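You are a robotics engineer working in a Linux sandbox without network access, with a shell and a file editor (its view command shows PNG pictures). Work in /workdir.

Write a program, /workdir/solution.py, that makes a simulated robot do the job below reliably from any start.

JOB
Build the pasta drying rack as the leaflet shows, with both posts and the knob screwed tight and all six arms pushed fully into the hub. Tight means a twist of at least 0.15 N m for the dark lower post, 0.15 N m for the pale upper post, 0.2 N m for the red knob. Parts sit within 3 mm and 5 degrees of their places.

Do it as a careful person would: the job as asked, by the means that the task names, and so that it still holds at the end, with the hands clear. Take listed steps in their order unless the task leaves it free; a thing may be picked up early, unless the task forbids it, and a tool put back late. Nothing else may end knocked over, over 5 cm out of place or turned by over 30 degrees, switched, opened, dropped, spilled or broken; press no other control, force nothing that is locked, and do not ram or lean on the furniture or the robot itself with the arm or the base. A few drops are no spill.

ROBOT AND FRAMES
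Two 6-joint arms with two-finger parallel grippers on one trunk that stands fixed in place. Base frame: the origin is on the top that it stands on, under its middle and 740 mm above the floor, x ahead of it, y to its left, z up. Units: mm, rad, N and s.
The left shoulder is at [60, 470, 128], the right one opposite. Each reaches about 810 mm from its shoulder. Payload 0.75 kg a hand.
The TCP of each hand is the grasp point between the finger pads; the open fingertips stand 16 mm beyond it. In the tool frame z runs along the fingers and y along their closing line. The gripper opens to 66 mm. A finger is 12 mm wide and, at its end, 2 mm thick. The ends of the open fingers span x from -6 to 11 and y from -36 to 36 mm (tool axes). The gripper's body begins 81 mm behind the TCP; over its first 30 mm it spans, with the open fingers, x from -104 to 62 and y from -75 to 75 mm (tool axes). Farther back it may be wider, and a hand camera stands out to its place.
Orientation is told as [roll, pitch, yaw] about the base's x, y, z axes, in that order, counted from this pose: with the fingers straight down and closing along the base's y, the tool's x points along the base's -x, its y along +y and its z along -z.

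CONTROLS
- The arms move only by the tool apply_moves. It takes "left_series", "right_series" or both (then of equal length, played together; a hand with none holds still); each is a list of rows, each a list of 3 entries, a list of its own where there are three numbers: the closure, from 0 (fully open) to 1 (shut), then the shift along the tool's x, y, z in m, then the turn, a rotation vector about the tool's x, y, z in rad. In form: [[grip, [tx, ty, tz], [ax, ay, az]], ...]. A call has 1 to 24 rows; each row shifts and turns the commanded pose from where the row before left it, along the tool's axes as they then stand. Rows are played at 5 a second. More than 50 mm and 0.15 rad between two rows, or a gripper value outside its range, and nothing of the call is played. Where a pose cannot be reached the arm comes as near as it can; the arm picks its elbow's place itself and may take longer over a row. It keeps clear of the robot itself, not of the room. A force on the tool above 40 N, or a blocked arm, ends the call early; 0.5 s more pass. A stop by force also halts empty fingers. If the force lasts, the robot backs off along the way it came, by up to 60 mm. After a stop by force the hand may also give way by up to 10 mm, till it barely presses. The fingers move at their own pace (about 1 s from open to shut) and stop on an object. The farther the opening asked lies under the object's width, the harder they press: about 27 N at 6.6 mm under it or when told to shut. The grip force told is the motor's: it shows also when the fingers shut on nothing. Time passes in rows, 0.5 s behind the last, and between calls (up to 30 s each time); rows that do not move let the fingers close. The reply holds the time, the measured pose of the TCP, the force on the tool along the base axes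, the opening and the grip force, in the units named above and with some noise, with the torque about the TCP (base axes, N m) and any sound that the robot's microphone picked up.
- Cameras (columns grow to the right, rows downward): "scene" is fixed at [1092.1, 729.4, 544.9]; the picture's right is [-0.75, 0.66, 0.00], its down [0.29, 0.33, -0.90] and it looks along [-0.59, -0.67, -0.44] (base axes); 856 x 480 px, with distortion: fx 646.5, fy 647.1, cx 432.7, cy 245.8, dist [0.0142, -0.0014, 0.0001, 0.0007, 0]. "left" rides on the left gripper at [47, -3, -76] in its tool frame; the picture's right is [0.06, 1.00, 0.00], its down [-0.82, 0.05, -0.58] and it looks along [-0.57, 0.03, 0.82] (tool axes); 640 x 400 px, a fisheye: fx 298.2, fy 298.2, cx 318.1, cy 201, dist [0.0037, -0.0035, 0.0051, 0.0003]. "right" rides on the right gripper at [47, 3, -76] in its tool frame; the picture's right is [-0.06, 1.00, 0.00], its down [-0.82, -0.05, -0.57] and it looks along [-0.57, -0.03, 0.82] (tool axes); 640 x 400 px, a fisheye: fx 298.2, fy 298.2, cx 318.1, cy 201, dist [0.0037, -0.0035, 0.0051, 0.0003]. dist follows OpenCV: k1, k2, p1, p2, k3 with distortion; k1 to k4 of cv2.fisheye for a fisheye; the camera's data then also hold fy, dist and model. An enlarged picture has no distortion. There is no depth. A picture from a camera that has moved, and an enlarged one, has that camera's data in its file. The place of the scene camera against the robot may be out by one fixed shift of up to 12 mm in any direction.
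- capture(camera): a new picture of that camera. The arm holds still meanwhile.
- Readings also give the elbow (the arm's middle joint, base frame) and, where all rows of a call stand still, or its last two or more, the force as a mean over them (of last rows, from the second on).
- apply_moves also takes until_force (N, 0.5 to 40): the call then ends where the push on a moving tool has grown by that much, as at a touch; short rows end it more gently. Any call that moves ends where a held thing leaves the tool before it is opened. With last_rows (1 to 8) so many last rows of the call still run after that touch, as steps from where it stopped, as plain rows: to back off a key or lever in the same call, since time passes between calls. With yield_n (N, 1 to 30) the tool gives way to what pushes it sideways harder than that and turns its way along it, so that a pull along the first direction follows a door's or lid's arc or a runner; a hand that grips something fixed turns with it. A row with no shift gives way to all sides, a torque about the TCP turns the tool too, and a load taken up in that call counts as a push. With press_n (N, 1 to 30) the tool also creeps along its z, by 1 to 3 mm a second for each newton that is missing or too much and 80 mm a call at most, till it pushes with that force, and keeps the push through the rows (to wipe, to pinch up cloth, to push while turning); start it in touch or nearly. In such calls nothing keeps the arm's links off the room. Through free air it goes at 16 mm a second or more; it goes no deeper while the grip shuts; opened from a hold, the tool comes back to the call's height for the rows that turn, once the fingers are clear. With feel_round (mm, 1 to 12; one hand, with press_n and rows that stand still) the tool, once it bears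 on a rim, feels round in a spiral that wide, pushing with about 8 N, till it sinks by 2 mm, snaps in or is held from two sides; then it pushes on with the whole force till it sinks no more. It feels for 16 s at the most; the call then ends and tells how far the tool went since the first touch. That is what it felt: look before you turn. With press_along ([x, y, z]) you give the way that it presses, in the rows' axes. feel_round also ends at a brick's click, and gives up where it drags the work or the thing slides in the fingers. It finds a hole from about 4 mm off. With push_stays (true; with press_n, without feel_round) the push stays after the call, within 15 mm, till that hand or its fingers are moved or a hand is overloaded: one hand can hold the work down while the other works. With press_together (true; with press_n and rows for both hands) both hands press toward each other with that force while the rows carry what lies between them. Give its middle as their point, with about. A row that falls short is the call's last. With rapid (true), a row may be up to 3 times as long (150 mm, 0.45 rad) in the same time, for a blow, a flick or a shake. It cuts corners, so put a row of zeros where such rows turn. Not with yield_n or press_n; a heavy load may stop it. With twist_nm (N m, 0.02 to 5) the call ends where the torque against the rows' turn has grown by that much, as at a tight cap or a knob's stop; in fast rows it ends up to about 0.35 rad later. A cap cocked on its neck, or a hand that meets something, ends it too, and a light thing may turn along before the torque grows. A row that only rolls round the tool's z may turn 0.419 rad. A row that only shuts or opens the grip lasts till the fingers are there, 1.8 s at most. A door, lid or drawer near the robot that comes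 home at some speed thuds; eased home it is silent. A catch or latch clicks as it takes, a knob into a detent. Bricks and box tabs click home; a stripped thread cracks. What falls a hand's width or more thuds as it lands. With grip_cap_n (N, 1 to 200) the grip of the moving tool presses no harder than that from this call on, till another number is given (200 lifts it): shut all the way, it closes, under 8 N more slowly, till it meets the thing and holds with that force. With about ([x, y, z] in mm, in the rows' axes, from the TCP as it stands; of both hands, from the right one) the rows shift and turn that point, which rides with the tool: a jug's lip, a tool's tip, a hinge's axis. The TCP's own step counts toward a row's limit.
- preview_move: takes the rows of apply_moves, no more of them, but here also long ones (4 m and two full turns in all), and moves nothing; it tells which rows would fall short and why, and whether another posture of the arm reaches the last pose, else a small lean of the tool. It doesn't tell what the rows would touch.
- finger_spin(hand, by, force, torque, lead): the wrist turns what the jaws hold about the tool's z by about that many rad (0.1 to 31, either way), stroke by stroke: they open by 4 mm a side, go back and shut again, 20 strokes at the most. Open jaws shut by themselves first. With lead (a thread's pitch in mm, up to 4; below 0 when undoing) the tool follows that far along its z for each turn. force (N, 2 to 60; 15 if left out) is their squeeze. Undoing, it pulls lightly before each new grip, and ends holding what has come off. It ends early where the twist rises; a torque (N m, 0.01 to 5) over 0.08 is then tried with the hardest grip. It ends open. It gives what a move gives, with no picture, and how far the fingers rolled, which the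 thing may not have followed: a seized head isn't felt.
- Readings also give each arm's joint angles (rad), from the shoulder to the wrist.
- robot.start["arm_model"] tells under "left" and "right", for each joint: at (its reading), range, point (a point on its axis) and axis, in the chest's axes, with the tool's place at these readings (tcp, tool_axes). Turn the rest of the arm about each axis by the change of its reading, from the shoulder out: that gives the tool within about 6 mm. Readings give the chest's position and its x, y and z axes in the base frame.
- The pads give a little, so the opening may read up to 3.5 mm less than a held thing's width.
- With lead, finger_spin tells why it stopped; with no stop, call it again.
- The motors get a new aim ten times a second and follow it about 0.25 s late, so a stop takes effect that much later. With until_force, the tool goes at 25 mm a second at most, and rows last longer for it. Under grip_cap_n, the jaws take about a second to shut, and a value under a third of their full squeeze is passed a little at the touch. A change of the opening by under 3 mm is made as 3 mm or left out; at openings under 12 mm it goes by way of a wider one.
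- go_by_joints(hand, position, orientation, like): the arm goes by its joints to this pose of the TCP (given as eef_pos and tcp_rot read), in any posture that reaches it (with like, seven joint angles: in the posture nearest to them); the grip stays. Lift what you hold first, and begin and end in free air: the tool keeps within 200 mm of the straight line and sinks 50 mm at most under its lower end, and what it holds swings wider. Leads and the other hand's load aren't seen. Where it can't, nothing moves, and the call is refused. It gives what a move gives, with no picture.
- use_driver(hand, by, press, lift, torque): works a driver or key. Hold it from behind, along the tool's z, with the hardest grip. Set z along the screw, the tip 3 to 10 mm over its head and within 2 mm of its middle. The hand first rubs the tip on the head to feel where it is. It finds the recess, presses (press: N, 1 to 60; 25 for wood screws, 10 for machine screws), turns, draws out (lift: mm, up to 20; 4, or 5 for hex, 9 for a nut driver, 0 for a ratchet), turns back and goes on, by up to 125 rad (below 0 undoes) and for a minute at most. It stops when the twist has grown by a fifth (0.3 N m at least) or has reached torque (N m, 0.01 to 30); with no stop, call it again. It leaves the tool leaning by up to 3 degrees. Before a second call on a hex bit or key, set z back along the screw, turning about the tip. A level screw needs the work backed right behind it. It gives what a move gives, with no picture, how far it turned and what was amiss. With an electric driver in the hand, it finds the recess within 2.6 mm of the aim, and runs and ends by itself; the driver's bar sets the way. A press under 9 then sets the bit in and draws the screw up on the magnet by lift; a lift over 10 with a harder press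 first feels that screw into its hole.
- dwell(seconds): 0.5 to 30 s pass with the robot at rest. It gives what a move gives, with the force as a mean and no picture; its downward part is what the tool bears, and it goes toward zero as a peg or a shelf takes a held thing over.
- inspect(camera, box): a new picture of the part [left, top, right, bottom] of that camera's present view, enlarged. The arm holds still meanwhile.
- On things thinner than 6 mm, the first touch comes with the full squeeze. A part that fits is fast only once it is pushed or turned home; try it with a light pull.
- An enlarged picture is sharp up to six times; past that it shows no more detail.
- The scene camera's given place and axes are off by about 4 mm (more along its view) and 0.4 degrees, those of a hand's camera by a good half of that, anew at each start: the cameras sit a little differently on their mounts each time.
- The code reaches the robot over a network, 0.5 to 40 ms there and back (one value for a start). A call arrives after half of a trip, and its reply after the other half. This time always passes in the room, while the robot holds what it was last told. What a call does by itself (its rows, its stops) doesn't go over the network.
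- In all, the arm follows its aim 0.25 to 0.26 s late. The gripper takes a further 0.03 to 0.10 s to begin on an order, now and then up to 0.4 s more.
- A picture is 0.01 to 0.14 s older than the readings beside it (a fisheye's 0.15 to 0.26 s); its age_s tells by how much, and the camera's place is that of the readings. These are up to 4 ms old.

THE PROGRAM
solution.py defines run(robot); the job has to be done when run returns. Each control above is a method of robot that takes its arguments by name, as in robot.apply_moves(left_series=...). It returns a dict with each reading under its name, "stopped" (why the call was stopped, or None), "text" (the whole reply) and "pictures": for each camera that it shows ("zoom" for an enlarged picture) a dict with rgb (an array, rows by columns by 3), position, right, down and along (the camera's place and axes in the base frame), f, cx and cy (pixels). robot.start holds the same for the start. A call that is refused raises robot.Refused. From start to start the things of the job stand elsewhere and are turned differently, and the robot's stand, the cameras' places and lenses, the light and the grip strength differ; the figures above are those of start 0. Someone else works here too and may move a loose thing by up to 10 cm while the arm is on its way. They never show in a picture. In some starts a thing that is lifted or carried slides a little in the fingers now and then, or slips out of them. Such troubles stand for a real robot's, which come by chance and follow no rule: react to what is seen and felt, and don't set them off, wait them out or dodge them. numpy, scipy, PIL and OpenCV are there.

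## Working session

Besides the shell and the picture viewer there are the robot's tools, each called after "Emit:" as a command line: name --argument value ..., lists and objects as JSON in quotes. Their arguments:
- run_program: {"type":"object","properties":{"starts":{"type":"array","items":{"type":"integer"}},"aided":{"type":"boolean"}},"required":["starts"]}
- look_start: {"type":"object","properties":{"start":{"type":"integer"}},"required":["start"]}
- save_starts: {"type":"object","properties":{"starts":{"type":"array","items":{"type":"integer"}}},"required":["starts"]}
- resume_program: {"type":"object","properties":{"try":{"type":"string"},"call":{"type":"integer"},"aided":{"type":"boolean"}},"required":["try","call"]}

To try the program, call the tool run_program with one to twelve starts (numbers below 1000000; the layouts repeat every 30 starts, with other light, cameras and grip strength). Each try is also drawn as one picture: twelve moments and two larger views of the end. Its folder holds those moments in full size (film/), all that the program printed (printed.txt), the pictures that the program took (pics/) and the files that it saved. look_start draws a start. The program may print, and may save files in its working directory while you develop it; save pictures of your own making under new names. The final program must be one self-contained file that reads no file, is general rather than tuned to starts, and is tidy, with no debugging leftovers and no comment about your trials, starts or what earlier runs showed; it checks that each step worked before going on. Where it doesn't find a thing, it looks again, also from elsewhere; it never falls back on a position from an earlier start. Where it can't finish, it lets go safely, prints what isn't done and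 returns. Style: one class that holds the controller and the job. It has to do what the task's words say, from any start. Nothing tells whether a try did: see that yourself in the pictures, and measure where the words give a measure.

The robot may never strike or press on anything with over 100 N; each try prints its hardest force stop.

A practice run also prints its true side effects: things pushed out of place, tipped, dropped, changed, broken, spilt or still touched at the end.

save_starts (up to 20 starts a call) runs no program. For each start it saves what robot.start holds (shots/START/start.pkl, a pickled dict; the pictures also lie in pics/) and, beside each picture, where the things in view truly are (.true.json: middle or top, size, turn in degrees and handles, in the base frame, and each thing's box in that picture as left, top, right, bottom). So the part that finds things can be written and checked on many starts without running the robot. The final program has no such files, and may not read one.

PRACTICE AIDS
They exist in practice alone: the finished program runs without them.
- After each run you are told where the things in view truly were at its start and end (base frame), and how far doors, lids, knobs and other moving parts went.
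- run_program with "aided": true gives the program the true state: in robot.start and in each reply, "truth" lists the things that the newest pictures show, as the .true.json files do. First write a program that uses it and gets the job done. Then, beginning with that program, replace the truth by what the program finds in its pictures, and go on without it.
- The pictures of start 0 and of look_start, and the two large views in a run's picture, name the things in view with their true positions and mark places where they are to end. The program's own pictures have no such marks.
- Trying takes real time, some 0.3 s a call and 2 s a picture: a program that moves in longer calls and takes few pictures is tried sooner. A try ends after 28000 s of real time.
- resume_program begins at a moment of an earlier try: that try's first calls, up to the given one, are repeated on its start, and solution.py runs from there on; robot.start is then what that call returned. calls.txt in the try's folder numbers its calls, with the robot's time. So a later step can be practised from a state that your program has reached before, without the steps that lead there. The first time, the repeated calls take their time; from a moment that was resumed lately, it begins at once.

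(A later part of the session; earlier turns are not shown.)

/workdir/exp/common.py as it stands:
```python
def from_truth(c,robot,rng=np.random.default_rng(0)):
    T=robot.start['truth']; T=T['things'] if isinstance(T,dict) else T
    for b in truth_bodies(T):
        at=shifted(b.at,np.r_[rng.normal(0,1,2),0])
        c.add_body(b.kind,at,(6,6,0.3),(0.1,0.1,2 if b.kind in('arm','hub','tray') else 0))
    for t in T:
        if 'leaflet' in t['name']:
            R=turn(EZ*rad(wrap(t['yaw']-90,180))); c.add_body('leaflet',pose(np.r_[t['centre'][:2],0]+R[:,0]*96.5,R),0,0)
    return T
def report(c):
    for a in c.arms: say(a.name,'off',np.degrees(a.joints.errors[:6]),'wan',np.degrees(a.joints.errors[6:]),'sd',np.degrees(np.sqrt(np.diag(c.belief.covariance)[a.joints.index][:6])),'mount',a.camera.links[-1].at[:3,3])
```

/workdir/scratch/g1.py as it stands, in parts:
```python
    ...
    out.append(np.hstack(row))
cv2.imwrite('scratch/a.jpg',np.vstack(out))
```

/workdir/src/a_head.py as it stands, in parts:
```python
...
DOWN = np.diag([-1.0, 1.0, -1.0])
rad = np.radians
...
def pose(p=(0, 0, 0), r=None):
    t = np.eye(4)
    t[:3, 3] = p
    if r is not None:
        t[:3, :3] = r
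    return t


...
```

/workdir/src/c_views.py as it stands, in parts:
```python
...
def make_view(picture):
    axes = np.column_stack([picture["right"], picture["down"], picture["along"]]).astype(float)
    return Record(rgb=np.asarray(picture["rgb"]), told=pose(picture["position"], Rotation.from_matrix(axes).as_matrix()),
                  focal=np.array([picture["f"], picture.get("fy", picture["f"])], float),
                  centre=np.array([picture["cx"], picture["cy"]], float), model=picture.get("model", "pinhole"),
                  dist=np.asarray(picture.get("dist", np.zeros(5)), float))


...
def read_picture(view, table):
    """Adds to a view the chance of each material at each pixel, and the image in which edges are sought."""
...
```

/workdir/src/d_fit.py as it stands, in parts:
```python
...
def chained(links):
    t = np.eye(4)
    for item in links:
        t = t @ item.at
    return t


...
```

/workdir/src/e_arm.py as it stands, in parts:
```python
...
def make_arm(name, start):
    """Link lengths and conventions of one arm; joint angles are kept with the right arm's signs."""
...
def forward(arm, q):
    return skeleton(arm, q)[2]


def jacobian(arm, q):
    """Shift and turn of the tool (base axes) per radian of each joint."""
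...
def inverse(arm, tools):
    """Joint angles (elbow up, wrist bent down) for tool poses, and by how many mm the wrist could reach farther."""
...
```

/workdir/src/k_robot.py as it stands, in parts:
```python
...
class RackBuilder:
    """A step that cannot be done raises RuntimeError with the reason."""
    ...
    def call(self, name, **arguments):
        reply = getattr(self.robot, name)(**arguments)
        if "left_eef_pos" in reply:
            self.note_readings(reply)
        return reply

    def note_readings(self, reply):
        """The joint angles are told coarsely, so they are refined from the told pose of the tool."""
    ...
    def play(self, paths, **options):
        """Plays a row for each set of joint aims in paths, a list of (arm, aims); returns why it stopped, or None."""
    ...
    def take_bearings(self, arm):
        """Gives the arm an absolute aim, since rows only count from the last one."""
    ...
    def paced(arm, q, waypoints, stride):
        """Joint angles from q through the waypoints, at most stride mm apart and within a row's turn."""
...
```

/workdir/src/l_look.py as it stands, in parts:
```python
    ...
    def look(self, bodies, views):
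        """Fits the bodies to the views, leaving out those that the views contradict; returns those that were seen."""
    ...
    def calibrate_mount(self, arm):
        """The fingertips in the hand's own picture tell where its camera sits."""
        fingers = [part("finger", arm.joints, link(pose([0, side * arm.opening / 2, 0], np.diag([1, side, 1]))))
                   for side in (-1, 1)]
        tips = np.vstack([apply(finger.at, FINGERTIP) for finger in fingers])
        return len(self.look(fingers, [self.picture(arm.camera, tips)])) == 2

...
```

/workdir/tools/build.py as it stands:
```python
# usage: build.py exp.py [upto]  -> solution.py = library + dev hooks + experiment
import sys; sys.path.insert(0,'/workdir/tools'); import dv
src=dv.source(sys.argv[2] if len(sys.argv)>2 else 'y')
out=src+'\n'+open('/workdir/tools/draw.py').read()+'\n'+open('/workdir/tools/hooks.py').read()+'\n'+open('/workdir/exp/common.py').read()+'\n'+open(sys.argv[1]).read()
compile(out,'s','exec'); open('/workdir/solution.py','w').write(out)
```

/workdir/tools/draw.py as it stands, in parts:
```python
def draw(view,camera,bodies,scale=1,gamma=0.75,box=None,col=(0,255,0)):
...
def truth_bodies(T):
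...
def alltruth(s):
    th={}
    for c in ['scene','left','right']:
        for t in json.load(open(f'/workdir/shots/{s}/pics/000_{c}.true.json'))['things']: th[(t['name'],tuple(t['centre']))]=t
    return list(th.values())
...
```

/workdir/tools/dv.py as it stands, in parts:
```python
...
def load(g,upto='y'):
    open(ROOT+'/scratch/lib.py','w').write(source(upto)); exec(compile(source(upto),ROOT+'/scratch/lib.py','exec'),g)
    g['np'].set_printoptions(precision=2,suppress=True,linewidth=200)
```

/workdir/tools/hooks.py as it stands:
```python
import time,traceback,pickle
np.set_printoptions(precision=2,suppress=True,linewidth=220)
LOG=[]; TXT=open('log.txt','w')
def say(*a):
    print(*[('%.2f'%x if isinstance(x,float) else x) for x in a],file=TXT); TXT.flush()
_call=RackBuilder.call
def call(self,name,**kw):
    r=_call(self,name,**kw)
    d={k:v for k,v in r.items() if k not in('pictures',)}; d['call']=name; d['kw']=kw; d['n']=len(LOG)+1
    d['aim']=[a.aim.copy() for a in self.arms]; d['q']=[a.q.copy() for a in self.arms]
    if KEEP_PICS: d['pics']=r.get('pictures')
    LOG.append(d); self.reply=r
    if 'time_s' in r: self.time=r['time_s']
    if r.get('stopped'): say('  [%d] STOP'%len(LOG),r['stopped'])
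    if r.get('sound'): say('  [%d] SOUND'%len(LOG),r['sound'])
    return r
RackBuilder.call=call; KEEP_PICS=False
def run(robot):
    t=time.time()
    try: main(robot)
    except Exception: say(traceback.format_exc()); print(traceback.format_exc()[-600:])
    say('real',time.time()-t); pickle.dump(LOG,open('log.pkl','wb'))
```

```bash
cd /workdir; cat > scratch/s1.py <<'E'
import sys; sys.path.insert(0,'tools'); import dv; dv.load(globals()); import pickle
L=pickle.load(open('runs/007_start7/log.pkl','rb'))
M=[l for l in L if l['call']=='apply_moves' and 'left_series' in l['kw']]
print(len(M))
q0=M[46]['q'][0]
for l in M[38:66]: print(l['n'],len(l['kw']['left_series']),'t%.1f'%l['time_s'],'aim',np.degrees(l['aim'][0]-q0),'q',np.degrees(l['q'][0]-q0),'lag',np.degrees(l['aim'][0]-l['q'][0]))
E
python3 scratch/s1.py
```

```text
81
61 4 t95.0 aim [-0.42 -2.36  2.84 -0.32 -1.56 -0.43] q [-0.43 -1.53  2.79 -0.11 -1.21 -0.26] lag [ 0.01 -0.83  0.05 -0.21 -0.35 -0.17]
62 4 t96.4 aim [ 0.25 -0.56 -0.33 -0.32 -0.21 -0.12] q [ 0.27  0.28  0.08 -0.34 -0.21 -0.03] lag [-0.02 -0.84 -0.41  0.02 -0.   -0.08]
63 4 t97.7 aim [ 0.25 -1.56 -0.79 -0.15  0.14 -0.03] q [ 0.3   0.27 -0.21 -0.26 -0.1  -0.06] lag [-0.04 -1.84 -0.57  0.11  0.24  0.03]
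64 4 t99.0 aim [ 0.19 -1.57 -0.95 -0.03  0.38  0.08] q [ 0.25  0.28 -1.01 -0.04  0.69  0.23] lag [-0.06 -1.85  0.06  0.02 -0.32 -0.15]
65 4 t100.4 aim [ 0.18 -1.57 -0.4  -0.12 -0.14 -0.08] q [ 0.26  0.21 -0.28 -0.13  0.1   0.16] lag [-0.09 -1.78 -0.12  0.01 -0.23 -0.24]
66 4 t101.7 aim [-0.03 -1.85 -0.06 -0.12 -0.18 -0.37] q [ 0.09  0.18 -0.17 -0.13  0.   -0.46] lag [-0.12 -2.03  0.11  0.01 -0.18  0.1 ]
67 4 t103.0 aim [-0.06 -2.11  0.17 -0.12 -0.17 -0.07] q [ 0.   -0.31  0.21 -0.23 -0.06 -0.02] lag [-0.06 -1.8  -0.04  0.11 -0.11 -0.06]
68 4 t104.4 aim [ 0.03 -0.92  0.03 -0.12 -0.06 -0.15] q [ 0.13  0.02 -0.   -0.22  0.11 -0.14] lag [-0.1  -0.94  0.03  0.1  -0.17 -0.  ]
69 4 t105.7 aim [-0.01 -1.88  0.02  0.01 -0.13 -0.17] q [0. 0. 0. 0. 0. 0.] lag [-0.01 -1.88  0.02  0.01 -0.13 -0.17]
70 4 t107.0 aim [ 0.01 -1.95  0.2  -0.12 -0.12 -0.26] q [ 0.03 -0.07  0.03 -0.02  0.25 -0.34] lag [-0.02 -1.88  0.17 -0.1  -0.37  0.08]
71 4 t108.4 aim [ 0.04 -1.96  0.23 -0.23 -0.28 -0.08] q [ 0.03 -0.13  0.09 -0.02  0.18 -0.34] lag [ 0.01 -1.83  0.14 -0.21 -0.46  0.26]
72 4 t109.7 aim [ 0.42 -2.21  0.09 -0.38 -0.06  0.49] q [ 0.31 -0.39 -0.   -0.09  0.21  0.36] lag [ 0.12 -1.82  0.09 -0.3  -0.28  0.12]
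73 4 t111.1 aim [ 0.48 -1.27  0.2  -0.43  0.03  0.26] q [ 0.54 -0.29  0.09 -0.53  0.33  0.13] lag [-0.06 -0.97  0.11  0.1  -0.3   0.13]
74 4 t112.5 aim [ 0.34 -2.14  0.15 -0.07 -0.15  0.3 ] q [ 0.43 -0.32  0.09 -0.14 -0.01  0.36] lag [-0.09 -1.82  0.05  0.07 -0.14 -0.06]
75 4 t113.8 aim [ 0.27 -2.15 -0.01 -0.06  0.12  0.16] q [ 0.3  -0.34  0.06 -0.12  0.2   0.36] lag [-0.02 -1.81 -0.06  0.05 -0.07 -0.2 ]
76 4 t115.1 aim [ 0.3  -1.3  -0.01 -0.04  0.23 -0.07] q [ 0.44 -0.32  0.2  -0.09  0.32  0.01] lag [-0.14 -0.97 -0.2   0.06 -0.09 -0.08]
77 4 t116.5 aim [ 0.26 -1.3  -0.01 -0.08  0.16  0.12] q [ 0.37 -0.32  0.1  -0.14  0.36  0.16] lag [-0.12 -0.98 -0.11  0.07 -0.2  -0.04]
78 9 t118.8 aim [20.47 11.58 -3.57 -0.07 -9.26 20.39] q [20.45 12.52 -3.16 -0.01 -9.08 20.35] lag [ 0.02 -0.94 -0.41 -0.06 -0.18  0.05]
79 6 t120.6 aim [ 18.34   5.94   4.88  -0.07 -12.95  18.12] q [ 18.29   8.1    5.11  -0.11 -12.95  18.14] lag [ 0.05 -2.16 -0.23  0.04  0.   -0.03]
80 4 t121.9 aim [ 18.35   5.57   4.62  -0.1  -12.66  18.08] q [ 18.36   7.36   4.9   -0.14 -12.78  18.12] lag [-0.01 -1.78 -0.28  0.04  0.12 -0.04]
81 4 t123.2 aim [ 18.35   6.42   4.84  -0.1  -12.65  18.07] q [ 18.36   7.38   4.94  -0.11 -12.47  18.12] lag [-0.01 -0.95 -0.1   0.02 -0.18 -0.05]
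82 4 t124.6 aim [ 18.23   6.78   4.97  -0.1  -12.91  18.05] q [ 18.26   7.67   5.07  -0.17 -12.82  18.05] lag [-0.03 -0.89 -0.1   0.07 -0.09  0.01]
83 4 t125.9 aim [ 18.32   6.84   4.97  -0.06 -12.9   18.12] q [ 18.47   7.81   5.04  -0.13 -12.81  18.24] lag [-0.15 -0.97 -0.06  0.07 -0.1  -0.12]
84 4 t127.2 aim [ 18.18   5.95   4.97  -0.06 -12.87  18.03] q [ 18.15   7.77   5.48  -0.11 -12.96  17.96] lag [ 0.03 -1.82 -0.5   0.05  0.1   0.07]
85 6 t129.0 aim [20.63 11.3  -3.47 -0.09 -9.09 20.48] q [20.6  12.16 -3.19 -0.09 -8.91 20.39] lag [ 0.03 -0.85 -0.28  0.01 -0.18  0.1 ]
86 4 t130.3 aim [20.67 11.42 -3.43 -0.06 -9.55 20.55] q [20.76 12.53 -3.48 -0.12 -9.05 20.45] lag [-0.09 -1.11  0.05  0.06 -0.5   0.1 ]
87 4 t131.6 aim [20.59 10.58 -3.01 -0.08 -9.69 20.55] q [20.65 12.39 -2.46 -0.13 -9.69 20.64] lag [-0.06 -1.82 -0.55  0.05  0.   -0.09]
88 4 t133.0 aim [20.58 10.46 -3.52 -0.08 -9.22 20.59] q [20.62 12.38 -3.56 -0.11 -8.89 20.67] lag [-0.04 -1.92  0.04  0.03 -0.33 -0.08]
```

```bash
cd /workdir; cat > scratch/s2.py <<'E'
import sys; sys.path.insert(0,'tools'); import dv; dv.load(globals()); import pickle
L=pickle.load(open('runs/007_start7/log.pkl','rb')); st=pickle.load(open('shots/7/start.pkl','rb')); a=make_arm('left',st)
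M=[l for l in L if l['call']=='apply_moves' and 'left_series' in l['kw']]
print([k for k in M[40] if k.startswith('left')]); print(M[40]['text'][:600])
X=[];Y=[]
for l in M:
    J=jacobian(a,l['q'][0]); tau=J[:3].T@np.array(l['left_ft_force'])/1000+J[3:].T@np.array(l['left_torque'])
    X.append(np.degrees(l['aim'][0]-l['q'][0])); Y.append(-tau)
X=np.array(X);Y=np.array(Y)
for j in range(6):
    k,b=np.polyfit(X[:,j],Y[:,j],1); print(j,'K Nm/deg %.2f'%k,'b %.2f'%b,'res %.3f'%np.std(Y[:,j]-k*X[:,j]-b),'sd tau %.2f'%Y[:,j].std(),'range',np.percentile(Y[:,j],[3,97]))
for l,x,y in list(zip(M,X,Y))[38:66]: print(l['n'],x,y)
E
python3 scratch/s2.py
```

```text
['left_eef_pos', 'left_tcp_rot', 'left_ft_force', 'left_torque', 'left_opening', 'left_grasp_force', 'left_joint angles', 'left_elbow', "left joints allow a turn about the tool's z of"]
time_s: 97.7
left_eef_pos: [427.6, 204.3, 266.9]
left_tcp_rot: [0.012, 0.03, -0.002]
left_ft_force: [15.3, -11.8, 9.9]
left_torque: [0.23, 0.2, 0.04]
left_opening: 66.0
left_grasp_force: 0.0
left_joint angles: [0.623, 0.403, 0.0, 0.878, 0.007, 1.894, 0.621]
left_elbow: [200.1, 369.0, 381.0]
right_eef_pos: [287.3, -520.7, 253.2]
right_tcp_rot: [-0.002, -0.189, -0.003]
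right_ft_force: [0.1, 0.2, 0.0]
right_torque: [-0.04, -0.02, -0.01]
right_opening: 66.0
right_grasp_force: 0.0
right_joint angles: [-0.258, -0.534, 0.0, 1.995, 0.045, 1.499, -0.255]
right_elbow: [-38.0, -444.1, 417.0]
left joints 
0 K Nm/deg 0.38 b -0.02 res 0.261 sd tau 0.26 range [-0.49  0.44]
1 K Nm/deg -0.07 b -0.64 res 1.010 sd tau 1.01 range [-2.47  1.46]
2 K Nm/deg 0.77 b -0.21 res 2.270 sd tau 2.28 range [-4.62  4.58]
3 K Nm/deg 0.32 b -0.03 res 0.118 sd tau 0.12 range [-0.23  0.18]
4 K Nm/deg 3.94 b 0.68 res 1.448 sd tau 1.57 range [-3.27  3.3 ]
5 K Nm/deg 0.07 b 0.00 res 0.030 sd tau 0.03 range [-0.06  0.05]
61 [ 0.01 -0.83  0.05 -0.21 -0.35 -0.17] [-0.22 -0.7  -2.33 -0.11 -1.69  0.04]
62 [-0.02 -0.84 -0.41  0.02 -0.   -0.08] [ 0.24 -1.35 -2.59  0.16 -1.6  -0.06]
63 [-0.04 -1.84 -0.57  0.11  0.24  0.03] [0.23 1.51 4.68 0.05 3.49 0.04]
64 [-0.06 -1.85  0.06  0.02 -0.32 -0.15] [ 0.   -1.28 -0.9  -0.08  0.03  0.  ]
65 [-0.09 -1.78 -0.12  0.01 -0.23 -0.24] [-0.28 -1.89 -2.07 -0.19 -0.65  0.  ]
66 [-0.12 -2.03  0.11  0.01 -0.18  0.1 ] [ 0.18 -0.65  0.56 -0.01  1.13  0.03]
67 [-0.06 -1.8  -0.04  0.11 -0.11 -0.06] [ 0.3  -0.74  0.82 -0.02  1.19  0.05]
68 [-0.1  -0.94  0.03  0.1  -0.17 -0.  ] [ 0.18 -1.13 -2.24  0.05 -1.34  0.04]
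69 [-0.01 -1.88  0.02  0.01 -0.13 -0.17] [ 0.46 -1.28 -0.48  0.09  0.43  0.02]
70 [-0.02 -1.88  0.17 -0.1  -0.37  0.08] [-0.17 -0.8  -0.13 -0.13  0.44  0.03]
71 [ 0.01 -1.83  0.14 -0.21 -0.46  0.26] [ 0.11  0.15  1.87 -0.08  1.63  0.01]
72 [ 0.12 -1.82  0.09 -0.3  -0.28  0.12] [-0.28 -1.28 -0.82 -0.19  0.11  0.05]
73 [-0.06 -0.97  0.11  0.1  -0.3   0.13] [ 0.07 -0.97 -1.62  0.01 -0.88  0.05]
74 [-0.09 -1.82  0.05  0.07 -0.14 -0.06] [-0.14 -1.02 -0.42  0.02  0.45 -0.05]
75 [-0.02 -1.81 -0.06  0.05 -0.07 -0.2 ] [ 0.11  0.8   2.51  0.15  1.94 -0.02]
76 [-0.14 -0.97 -0.2   0.06 -0.09 -0.08] [-0.   -0.86 -1.76  0.   -1.01  0.03]
77 [-0.12 -0.98 -0.11  0.07 -0.2  -0.04] [ 0.79  0.4   0.2   0.25 -0.19 -0.01]
78 [ 0.02 -0.94 -0.41 -0.06 -0.18  0.05] [-0.25 -0.03 -0.08 -0.16 -0.27  0.02]
79 [ 0.05 -2.16 -0.23  0.04  0.   -0.03] [ 0.17 -1.39  0.21  0.12  1.13 -0.  ]
80 [-0.01 -1.78 -0.28  0.04  0.12 -0.04] [0.39 1.39 4.43 0.15 3.24 0.03]
81 [-0.01 -0.95 -0.1   0.02 -0.18 -0.05] [-0.12  0.08  0.18  0.03  0.1   0.01]
82 [-0.03 -0.89 -0.1   0.07 -0.09  0.01] [-0.23 -1.31 -2.77  0.01 -1.77 -0.01]
83 [-0.15 -0.97 -0.06  0.07 -0.1  -0.12] [-0.64 -0.12 -1.38 -0.21 -1.18 -0.  ]
84 [ 0.03 -1.82 -0.5   0.05  0.1   0.07] [-0.33  0.88  3.89 -0.04  3.   -0.02]
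85 [ 0.03 -0.85 -0.28  0.01 -0.18  0.1 ] [-0.3  -2.34 -4.43 -0.08 -3.07  0.01]
86 [-0.09 -1.11  0.05  0.06 -0.5   0.1 ] [-0.01 -2.3  -4.41  0.04 -3.08 -0.02]
87 [-0.06 -1.82 -0.55  0.05  0.   -0.09] [-0.12 -2.08 -1.77  0.   -0.47 -0.01]
88 [-0.04 -1.92  0.04  0.03 -0.33 -0.08] [-0.27  0.4   2.   -0.05  1.78 -0.  ]
```

```bash
cd /workdir; cat > exp/e5.py <<'E'
def main(robot):
    c=RackBuilder(robot); a=c.left; c.take_bearings(a)
    q0=inverse(a,pose([430,300,230],DOWN))[0]
    c.play([(a,c.paced(a,a.aim,[q0],30))]); base=a.q.copy()
    def st(d,rows=1):
        c.play([(a,[a.aim+rad(np.array(d,float))]*rows)]); say(np.degrees(a.aim-q0),np.degrees(a.q-base))
    for k in range(4): st(np.zeros(6))
    for j,s,n in ((5,.1,8),(4,.1,8),(2,.15,8),(1,.3,9),(0,.1,6)):
        say('joint',j)
        for k in range(n): st(np.eye(6)[j]*s)
        for k in range(n): st(-np.eye(6)[j]*s)
E
python3 tools/build.py exp/e5.py
```

```text
(no output)
```

Emit:
run_program --starts '[7]'

```text
start 7: the program ran to its end; ended at 63 s after 84 calls; force stops 0; side effects: none; picture: runs/008_start7/film.png
truly, at the start (base frame, mm): marble foot middle [624.0, -35.0, 19.0], turned -90.0 degrees; six-sided hub middle [435.0, -315.0, 23.0], turned 73.0 degrees; wooden arm middle [494.0, 297.0, 23.0], turned 98.0 degrees; wooden arm middle [499.0, -383.0, 23.0], turned 73.0 degrees; wooden arm middle [544.0, 304.0, 23.0], turned 98.0 degrees; wooden arm middle [546.0, -397.0, 23.0], turned 73.0 degrees; wooden arm middle [593.0, 311.0, 23.0], turned 98.0 degrees; wooden arm middle [594.0, -412.0, 23.0], turned 73.0 degrees; dark lower post middle [400.0, -410.0, 62.0], turned 73.0 degrees; pale upper post middle [379.0, 346.0, 74.0], turned 71.0 degrees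; red knob middle [385.0, 236.0, 22.0], turned -154.0 degrees; blue parts tray middle [498.0, 298.0, 12.0], turned 98.0 degrees; pasta drying rack leaflet middle [198.0, -139.0, 133.0], turned 97.0 degrees; blue parts tray middle [502.0, -384.0, 12.0], turned 73.0 degrees
truly, at the end (base frame, mm): marble foot middle [624.0, -35.0, 19.0], turned -90.0 degrees; six-sided hub middle [435.0, -315.0, 23.0], turned 73.0 degrees; wooden arm middle [494.0, 297.0, 23.0], turned 98.0 degrees; wooden arm middle [499.0, -383.0, 23.0], turned 73.0 degrees; wooden arm middle [544.0, 304.0, 23.0], turned 98.0 degrees; wooden arm middle [546.0, -397.0, 23.0], turned 73.0 degrees; wooden arm middle [593.0, 311.0, 23.0], turned 98.0 degrees; wooden arm middle [594.0, -412.0, 23.0], turned 73.0 degrees; dark lower post middle [400.0, -410.0, 62.0], turned 73.0 degrees; pale upper post middle [379.0, 346.0, 74.0], turned 71.0 degrees; red knob middle [385.0, 236.0, 22.0], turned -154.0 degrees; blue parts tray middle [498.0, 298.0, 12.0], turned 98.0 degrees; blue parts tray middle [502.0, -384.0, 12.0], turned 73.0 degrees
```

```bash
cd /workdir; cat runs/008_start7/log.txt | sed 's/  */ /g; s/\[ /[/g'
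```

```text
[0. 0. 0. 0. 0. 0.] [0.11 0. 0.16 -0. -0.18 0.11]
[0. 0. 0. 0. 0. 0.] [0.1 0.04 0.18 -0. -0.2 0.11]
[0. 0. 0. 0. 0. 0.] [0.11 0.05 0.19 -0. -0.2 0.11]
[0. 0. 0. 0. 0. 0.] [0.18 0.1 0.2 -0.03 -0.19 0.14]
joint 5
[0. 0. 0. 0. 0. 0.1] [0.17 0.08 0.28 0.01 -0.22 0.14]
[0. 0. 0. 0. 0. 0.2] [0.17 0.09 0.28 0.01 -0.22 0.14]
[0. 0. 0. 0. 0. 0.3] [0.17 0.09 0.29 0.01 -0.22 0.14]
[0. 0. 0. 0. 0. 0.4] [0.18 0.08 0.32 -0.11 -0.46 0.54]
[0. 0. 0. 0. 0. 0.5] [0.18 0.07 0.42 -0.13 -0.55 0.65]
[0. 0. 0. 0. 0. 0.6] [0.19 0.08 0.43 -0.11 -0.55 0.61]
[0. 0. 0. 0. 0. 0.7] [0.19 0.12 0.44 -0.11 -0.58 0.61]
[0. 0. 0. 0. 0. 0.8] [0.18 0.12 0.45 -0.12 -0.58 1.05]
[0. 0. 0. 0. 0. 0.7] [0.18 0.12 0.45 -0.12 -0.59 1.05]
[0. 0. 0. 0. 0. 0.6] [0.18 0.13 0.45 -0.13 -0.57 1.05]
[0. 0. 0. 0. 0. 0.5] [0.18 0.19 0.4 -0.13 -0.5 1.06]
[0. 0. 0. 0. 0. 0.4] [0.11 0.19 0.43 0.11 -0.58 0.52]
[0. 0. 0. 0. 0. 0.3] [0.11 0.16 0.48 0.11 -0.54 0.51]
[0. 0. 0. 0. 0. 0.2] [0.1 0.17 0.49 0.11 -0.54 0.51]
[0. 0. 0. 0. 0. 0.1] [0.1 0.18 0.49 0.11 -0.55 0.51]
[0. 0. 0. 0. 0. 0.] [0.1 0.19 0.51 0.09 -0.52 0.51]
joint 4
[0. 0. 0. 0. 0.1 0. ] [0.1 0.2 0.51 0.09 -0.52 0.51]
[0. 0. 0. 0. 0.2 0. ] [0.07 0.21 0.51 0.11 -0.4 0.03]
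[0. 0. 0. 0. 0.3 0. ] [0.07 0.21 0.52 0.11 -0.4 0.03]
[0. 0. 0. 0. 0.4 0. ] [0.07 0.21 0.52 0.11 -0.4 0.03]
[0. 0. 0. 0. 0.5 0. ] [0.08 0.22 0.53 0.09 -0.37 0.04]
[0. 0. 0. 0. 0.6 0. ] [0.08 0.22 0.54 0.09 -0.37 0.03]
[0. 0. 0. 0. 0.7 0. ] [0.07 0.23 0.55 0.13 -0.36 0.03]
[0. 0. 0. 0. 0.8 0. ] [0.06 0.23 0.54 0.13 -0.32 0.03]
[0. 0. 0. 0. 0.7 0. ] [0.07 0.23 0.58 0.12 -0.32 0.03]
[0. 0. 0. 0. 0.6 0. ] [0.07 0.23 0.59 0.12 -0.32 0.03]
[0. 0. 0. 0. 0.5 0. ] [0.07 0.23 0.59 0.12 -0.32 0.03]
[0. 0. 0. 0. 0.4 0. ] [0.07 0.28 0.57 0.12 -0.32 0.03]
[0. 0. 0. 0. 0.3 0. ] [0.08 0.27 0.53 0.08 -0.19 0.04]
[0. 0. 0. 0. 0.2 0. ] [0.07 0.27 0.53 0.08 -0.19 0.03]
[0. 0. 0. 0. 0.1 0. ] [0.07 0.27 0.53 0.08 -0.19 0.03]
[0. 0. 0. 0. 0. 0.] [0.07 0.28 0.52 -0.01 -0.2 0.03]
joint 2
[0. 0. 0.15 0. 0. 0. ] [0.1 0.28 0.52 -0.01 -0.21 -0. ]
[0. 0. 0.3 0. 0. 0. ] [0.1 0.28 0.52 -0.02 -0.33 0.02]
[0. 0. 0.45 0. 0. 0. ] [0.1 0.28 0.58 -0.02 -0.39 0.02]
[0. 0. 0.6 0. 0. 0. ] [0.14 0.31 0.93 -0.04 -0.59 0.04]
[0. 0. 0.75 0. 0. 0. ] [0.16 0.3 0.98 -0.1 -0.6 0.04]
[0. 0. 0.9 0. 0. 0. ] [0.16 0.3 0.99 -0.1 -0.6 0.04]
[0. 0. 1.05 0. 0. 0. ] [0.17 0.32 1.42 -0.1 -0.6 0.05]
[0. 0. 1.2 0. 0. 0. ] [0.17 0.33 1.44 -0.12 -0.57 0.05]
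[0. 0. 1.05 0. 0. 0. ] [0.17 0.33 1.42 -0.08 -0.48 0.03]
[0. 0. 0.9 0. 0. 0. ] [0.16 0.33 1.39 -0.02 -0.39 0.04]
[0. 0. 0.75 0. 0. 0. ] [0.15 0.35 1.4 0.02 -0.39 0.04]
[0. 0. 0.6 0. 0. 0. ] [0.15 0.35 1.38 0.02 -0.39 0.04]
[0. 0. 0.45 0. 0. 0. ] [0.11 0.34 1.34 0. -0.47 0.03]
[0. 0. 0.3 0. 0. 0. ] [0.11 0.35 1.33 0.02 -0.49 0.02]
[0. 0. 0.15 0. 0. 0. ] [0.11 0.36 0.95 0.02 -0.47 0. ]
[0. 0. 0. 0. 0. 0.] [0.1 0.37 0.83 0.02 -0.48 0.02]
joint 1
[0. 0.3 0. 0. 0. 0. ] [0.09 0.36 0.82 -0.08 -0.6 0.01]
[0. 0.6 0. 0. 0. 0. ] [0.11 0.36 0.81 -0.11 -0.62 0.02]
[0. 0.9 0. 0. 0. 0. ] [0.1 0.69 0.78 -0.09 -0.59 0.02]
[0. 1.2 0. 0. 0. 0. ] [0.13 0.98 0.71 -0.09 -0.58 0.01]
[0. 1.5 0. 0. 0. 0. ] [0.11 1.21 0.75 -0.1 -0.66 -0. ]
[0. 1.8 0. 0. 0. 0. ] [0.12 1.82 0.7 -0.08 -0.51 0.01]
[0. 2.1 0. 0. 0. 0. ] [0.12 1.9 0.7 -0.09 -0.5 0.03]
[0. 2.4 0. 0. 0. 0. ] [0.13 2.19 0.7 -0.09 -0.59 -0.01]
[0. 2.7 0. 0. 0. 0. ] [0.16 2.81 0.63 -0.11 -0.46 0.01]
[0. 2.4 0. 0. 0. 0. ] [0.16 2.82 0.63 -0. -0.45 0.01]
[0. 2.1 0. 0. 0. 0. ] [0.16 2.82 0.63 -0. -0.45 0.01]
[0. 1.8 0. 0. 0. 0. ] [0.16 2.82 0.63 -0. -0.45 0.01]
[0. 1.5 0. 0. 0. 0. ] [0.16 2.81 0.62 -0.04 -0.46 0.01]
[0. 1.2 0. 0. 0. 0. ] [0.17 2.8 0.58 -0.04 -0.39 0.02]
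[0. 0.9 0. 0. 0. 0. ] [0.15 2.79 0.53 -0.03 -0.4 0.01]
[0. 0.6 0. 0. 0. 0. ] [0.16 2.35 0.58 -0.05 -0.61 0. ]
[0. 0.3 0. 0. 0. 0. ] [0.11 2.19 0.59 -0. -0.6 -0.01]
[0. 0. 0. 0. 0. 0.] [0.11 1.86 0.59 -0.01 -0.47 0.03]
joint 0
[0.1 0. 0. 0. 0. 0. ] [0.11 1.56 0.58 0.01 -0.63 0.03]
[0.2 0. 0. 0. 0. 0. ] [0.23 1.5 0.6 -0. -0.62 0.03]
[0.3 0. 0. 0. 0. 0. ] [0.23 1.49 0.6 0. -0.62 0.03]
[0.4 0. 0. 0. 0. 0. ] [0.38 1.47 0.59 0. -0.6 0.23]
[0.5 0. 0. 0. 0. 0. ] [0.49 1.46 0.58 0.01 -0.6 0.31]
[0.6 0. 0. 0. 0. 0. ] [0.65 1.47 0.58 -0. -0.6 0.22]
[0.5 0. 0. 0. 0. 0. ] [0.66 1.46 0.58 -0. -0.6 0.22]
[0.4 0. 0. 0. 0. 0. ] [0.66 1.43 0.59 -0. -0.6 0.22]
[0.3 0. 0. 0. 0. 0. ] [0.6 1.42 0.59 0.01 -0.59 0.13]
[0.2 0. 0. 0. 0. 0. ] [0.56 1.4 0.59 0.01 -0.59 0.25]
[0.1 0. 0. 0. 0. 0. ] [0.45 1.38 0.58 -0.03 -0.6 0.25]
[0. 0. 0. 0. 0. 0.] [0.38 1.38 0.53 -0.03 -0.58 0.23]
real 51.16
```

```bash
cd /workdir; cat > exp/e6.py <<'E'
def main(robot):
    c=RackBuilder(robot); a=c.left; c.take_bearings(a); rng=np.random.default_rng(0)
    band=rad([0.12,1.0,0.4,0.12,0.3,0.1]); cen=rad([0,-1.15,-0.2,0,-0.1,0])
    for P in ([430,300,230],[430,200,270],[560,330,180]):
        q0=inverse(a,pose(P,DOWN))[0]; c.play([(a,c.paced(a,a.aim,[q0],30))])
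        way=np.array([1,1,-1,1,-1,1.])
        for back,nr in ((0.4,2),(0.8,4)):
            say(P,back); aim=q0+cen+way*band
            for k in range(7):
                if k==4: q0=q0+rad(rng.normal(0,.3,6)); 
                if k>=2: aim=aim+(q0-a.q)
                b=aim-way*(2*band+rad(back)); m=aim-way*rad(back)
                c.play([(a,[b,b]+[m+(aim-m)*i/nr for i in range(nr+1)]+[aim])])
                say(k,np.degrees(a.q-q0),forward(a,a.q)[:3,3]-forward(a,q0)[:3,3])
            q1=a.q.copy(); c.call('dwell',seconds=4); say('dwell',forward(a,a.q)[:3,3]-forward(a,q1)[:3,3])
E
python3 tools/build.py exp/e6.py
```

```text
(no output)
```

Emit:
run_program --starts '[7]' --aided true

```text
start 7: the program ran to its end; ended at 115 s after 52 calls; force stops 0; side effects: none; picture: runs/009_start7/film.png
truly, at the start (base frame, mm): marble foot middle [624.0, -35.0, 19.0], turned -90.0 degrees; six-sided hub middle [435.0, -315.0, 23.0], turned 73.0 degrees; wooden arm middle [494.0, 297.0, 23.0], turned 98.0 degrees; wooden arm middle [499.0, -383.0, 23.0], turned 73.0 degrees; wooden arm middle [544.0, 304.0, 23.0], turned 98.0 degrees; wooden arm middle [546.0, -397.0, 23.0], turned 73.0 degrees; wooden arm middle [593.0, 311.0, 23.0], turned 98.0 degrees; wooden arm middle [594.0, -412.0, 23.0], turned 73.0 degrees; dark lower post middle [400.0, -410.0, 62.0], turned 73.0 degrees; pale upper post middle [379.0, 346.0, 74.0], turned 71.0 degrees; red knob middle [385.0, 236.0, 22.0], turned -154.0 degrees; blue parts tray middle [498.0, 298.0, 12.0], turned 98.0 degrees; pasta drying rack leaflet middle [198.0, -139.0, 133.0], turned 97.0 degrees; blue parts tray middle [502.0, -384.0, 12.0], turned 73.0 degrees
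truly, at the end (base frame, mm): marble foot middle [624.0, -35.0, 19.0], turned -90.0 degrees; six-sided hub middle [435.0, -315.0, 23.0], turned 73.0 degrees; wooden arm middle [494.0, 297.0, 23.0], turned 98.0 degrees; wooden arm middle [499.0, -383.0, 23.0], turned 73.0 degrees; wooden arm middle [544.0, 304.0, 23.0], turned 98.0 degrees; wooden arm middle [546.0, -397.0, 23.0], turned 73.0 degrees; wooden arm middle [593.0, 311.0, 23.0], turned 98.0 degrees; wooden arm middle [594.0, -412.0, 23.0], turned 73.0 degrees; dark lower post middle [400.0, -410.0, 62.0], turned 73.0 degrees; pale upper post middle [379.0, 346.0, 74.0], turned 71.0 degrees; red knob middle [385.0, 236.0, 22.0], turned -154.0 degrees; blue parts tray middle [498.0, 298.0, 12.0], turned 98.0 degrees; blue parts tray middle [502.0, -384.0, 12.0], turned 73.0 degrees
```

```bash
cd /workdir; cat runs/009_start7/log.txt | sed 's/  */ /g; s/\[ /[/g'
```

```text
[430, 300, 230] 0.40
0 [0.17 0.11 0.1 -0.31 -0.04 0.11] [0.04 0.12 -1.3 ]
1 [-0.02 0.15 -0.03 0.08 0.15 -0.06] [-0.07 0.22 -0.93]
2 [0.15 -0.07 0.06 -0.18 -0.28 0.07] [0.8 0.13 0.23]
3 [0.07 0.02 -0.05 -0.11 0.13 0.28] [-0.2 0.21 0.09]
4 [-0.31 -0.23 0.29 0.24 -0.21 -0.36] [-1.12 -0.98 0.12]
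5 [0.2 0.28 -0.22 -0.23 0.02 0.15] [1.29 0.13 -0.84]
6 [-0.25 -0.08 0.11 0.2 0.12 -0.27] [-1.27 -0.57 -0.01]
dwell [1.11 0.17 0.75]
[430, 300, 230] 0.80
0 [-0.13 -0.07 0.22 0.01 -0.07 -0.27] [-0.9 -0.55 -0.63]
1 [-0.17 -0.11 0.31 -0.05 -0.07 -0.24] [-1.45 -0.84 -0.86]
2 [0.11 0.08 0.04 -0.2 -0.06 0.04] [0.24 0.01 -0.82]
3 [-0.04 -0.09 0.12 0.18 -0.34 -0.05] [0.73 0.02 0. ]
4 [0.07 0.31 -0.4 0.08 0.36 0.37] [0.82 0.46 -0.09]
5 [-0.14 -0.33 0.38 -0.12 -0.42 -0.37] [-0.89 -1.16 0.38]
6 [0.1 0.02 0.09 -0.06 0.18 0.13] [-0.59 0.84 -0.59]
dwell [0.96 -0.23 0.47]
[430, 200, 270] 0.40
0 [-0.2 0.12 0.34 0.21 -0.36 -0.23] [0.15 -1.26 -2.64]
1 [-0.15 0.2 0.16 0.01 -0.12 -0.23] [-0.21 -1.27 -2.36]
2 [-0.09 -0.03 0.02 0.03 -0.05 0.17] [-0.34 -0.56 0.17]
3 [0.06 -0.03 0.03 0.01 -0.2 -0.1 ] [0.72 0.08 0.12]
4 [0.03 -0.24 0.34 0.05 -0.45 -0.02] [0.5 0.12 0.17]
5 [0.01 0.03 0.11 -0.14 0.07 -0. ] [-0.53 -0.1 -0.84]
6 [-0.1 -0.07 -0.27 0.11 0.16 -0.02] [-0.41 -0.2 1.9 ]
dwell [0.87 -0.1 -0.12]
[430, 200, 270] 0.80
0 [-0.12 0.01 0.5 -0.09 -0.33 -0.12] [-0.58 -1.11 -2.6 ]
1 [-0.17 0.01 0.48 -0.05 -0.36 -0.02] [-0.65 -1.46 -2.47]
2 [-0.12 -0.01 -0.09 0.04 0.24 -0.39] [-1.06 -0.27 0.48]
3 [0.08 0.15 -0.19 0.07 -0.06 0.31] [1.25 0.09 -0.22]
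4 [0.02 -0.48 0.67 -0.15 -0.57 -0.41] [-0.61 0.02 0.5 ]
5 [0.01 0.14 -0.14 -0.05 0.22 0.11] [-0.21 -0.02 -0.42]
6 [-0.07 0.11 -0.15 0.2 -0.27 0.09] [1.27 -0.8 -0.13]
dwell [0.65 -0.11 0.22]
[560, 330, 180] 0.40
0 [-0.07 -0.23 1.02 -0.17 -0.64 -0.3 ] [-1.13 -0.94 -3.23]
1 [-0.09 -0.12 0.88 0.01 -0.92 -0.3 ] [0.39 -0.96 -3.5 ]
2 [-0.2 -0.23 0.21 0.2 -0.02 -0.06] [-1.01 -0.9 1.03]
3 [-0.04 -0.14 0.17 -0.09 -0.24 -0.06] [0.02 -0.73 0.39]
4 [0.06 -0.04 0.19 -0.09 0.3 0.07] [-1.48 0.61 -0.66]
5 [0.09 0.14 -0.35 -0.13 -0.1 0.04] [1.49 0.01 0.55]
6 [0.06 0.07 0.46 0.07 -0.12 -0.03] [-0.59 0.93 -3.06]
dwell [0.69 0.24 -0.09]
[560, 330, 180] 0.80
0 [-0.2 -0.28 1.17 -0.03 -0.8 -0.15] [-1.21 -1.63 -3.56]
1 [-0.15 -0.46 1.37 -0.12 -1.04 -0.14] [-1.06 -1.55 -2.89]
2 [-0.04 0.08 -0.31 0.15 0.22 -0.36] [0.2 0.11 0.88]
3 [0.08 0.16 0.06 -0.13 0.13 0.26] [-0.39 0.37 -1.71]
4 [-0.14 -0.39 0.63 0.05 -0.56 -0.23] [-0.42 -0.99 0.31]
5 [0.06 0.2 -0.32 0. 0.45 0.35] [-0.35 0.67 -0.14]
6 [0.06 0.03 -0.05 -0.05 -0.16 -0.05] [0.82 0.18 -0.01]
dwell [0.85 0.57 -0.55]
real 82.65
```

```bash
cd /workdir; cat > scratch/r1.py <<'E'
import sys; sys.path.insert(0,'tools'); import dv; dv.load(globals()); exec(open('tools/draw.py').read()); import time
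say=print; exec(open('exp/common.py').read())
L=pickle.load(open('runs/007_start7/log.pkl','rb')); st=pickle.load(open('shots/7/start.pkl','rb')); st['truth']=alltruth(7)
robot=Record(start=st); c=RackBuilder(robot); T=from_truth(c,robot); tb=truth_bodies(T)
things=c.parts+[b for b in c.fixtures if b.kind=='tray']
ims=[];V=[]
for l in L:
    if 'left_eef_pos' in l: c.note_readings(l)
    if not l.get('pics'): continue
    name=l['kw']['camera']; cam={'scene':c.scene,'left':c.left.camera,'right':c.right.camera}[name]
    v=make_view(list(l['pics'].values())[0]); v.links=cam.links; read_picture(v,cam.table)
    if name!='scene' and l['call']=='inspect':
        a=c.left if name=='left' else c.right; c.picture=lambda *x:v; c.calibrate_mount(a); continue
    if name=='scene':
        V.append(v)
        if len(V)<3: continue
    else: V=[v]
    t=time.time(); s=c.look(things,V); print(name,len(s),'%.1f'%(time.time()-t),[(b.kind,b.support.astype(int)[b.support[:,1].argmax()].tolist()) for b in things if not any(b is x for x in s) and b.support.sum()>0])
    for v in V: ims.append(cv2.resize(draw(v,chained(v.links),things),(640,400)))
report(c)
cv2.imwrite('scratch/a.jpg',np.vstack([np.hstack(ims[i:i+3]) for i in (0,3,7)]))
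E
python3 scratch/r1.py
```

```text
scene 12 1.7 [('arm', [60, 108])]
left 6 0.6 [('arm', [16, 36])]
left 9 0.7 [('hub', [13, 13]), ('dark', [0, 1]), ('tray', [7, 20])]
left 6 0.3 []
left 5 0.2 []
right 0 1.4 [('foot', [15, 25]), ('hub', [24, 44]), ('arm', [21, 56]), ('arm', [14, 50]), ('arm', [0, 10]), ('arm', [0, 46]), ('dark', [5, 56]), ('tray', [0, 1]), ('tray', [12, 72])]
right 2 2.2 [('foot', [15, 69]), ('hub', [1, 39]), ('arm', [11, 32]), ('arm', [9, 30]), ('arm', [11, 30]), ('arm', [0, 52]), ('pale', [0, 13]), ('knob', [0, 3]), ('tray', [6, 20]), ('tray', [5, 61])]
right 0 1.4 [('foot', [5, 21]), ('hub', [0, 37]), ('arm', [17, 62]), ('arm', [1, 42]), ('arm', [0, 58]), ('dark', [0, 56]), ('tray', [2, 93])]
right 0 0.9 [('foot', [0, 9]), ('hub', [0, 46]), ('arm', [29, 52]), ('arm', [19, 33]), ('arm', [0, 19]), ('dark', [2, 60]), ('tray', [27, 91])]
left off [-0.33  0.03 -0.38  0.27 -1.56 -0.58] wan [ 0.01  0.    0.01  0.02  0.01 -0.  ] sd [0.18 0.25 0.29 0.14 0.17 0.21] mount [ 48.09  -2.9  -76.52]
right off [ 3.93 -2.49 -2.08 -1.71  6.27  5.75] wan [ 0.01 -0.   -0.    0.04  0.01 -0.03] sd [0.28 0.42 0.61 0.25 0.53 0.37] mount [ 49.58   2.71 -76.39]
```

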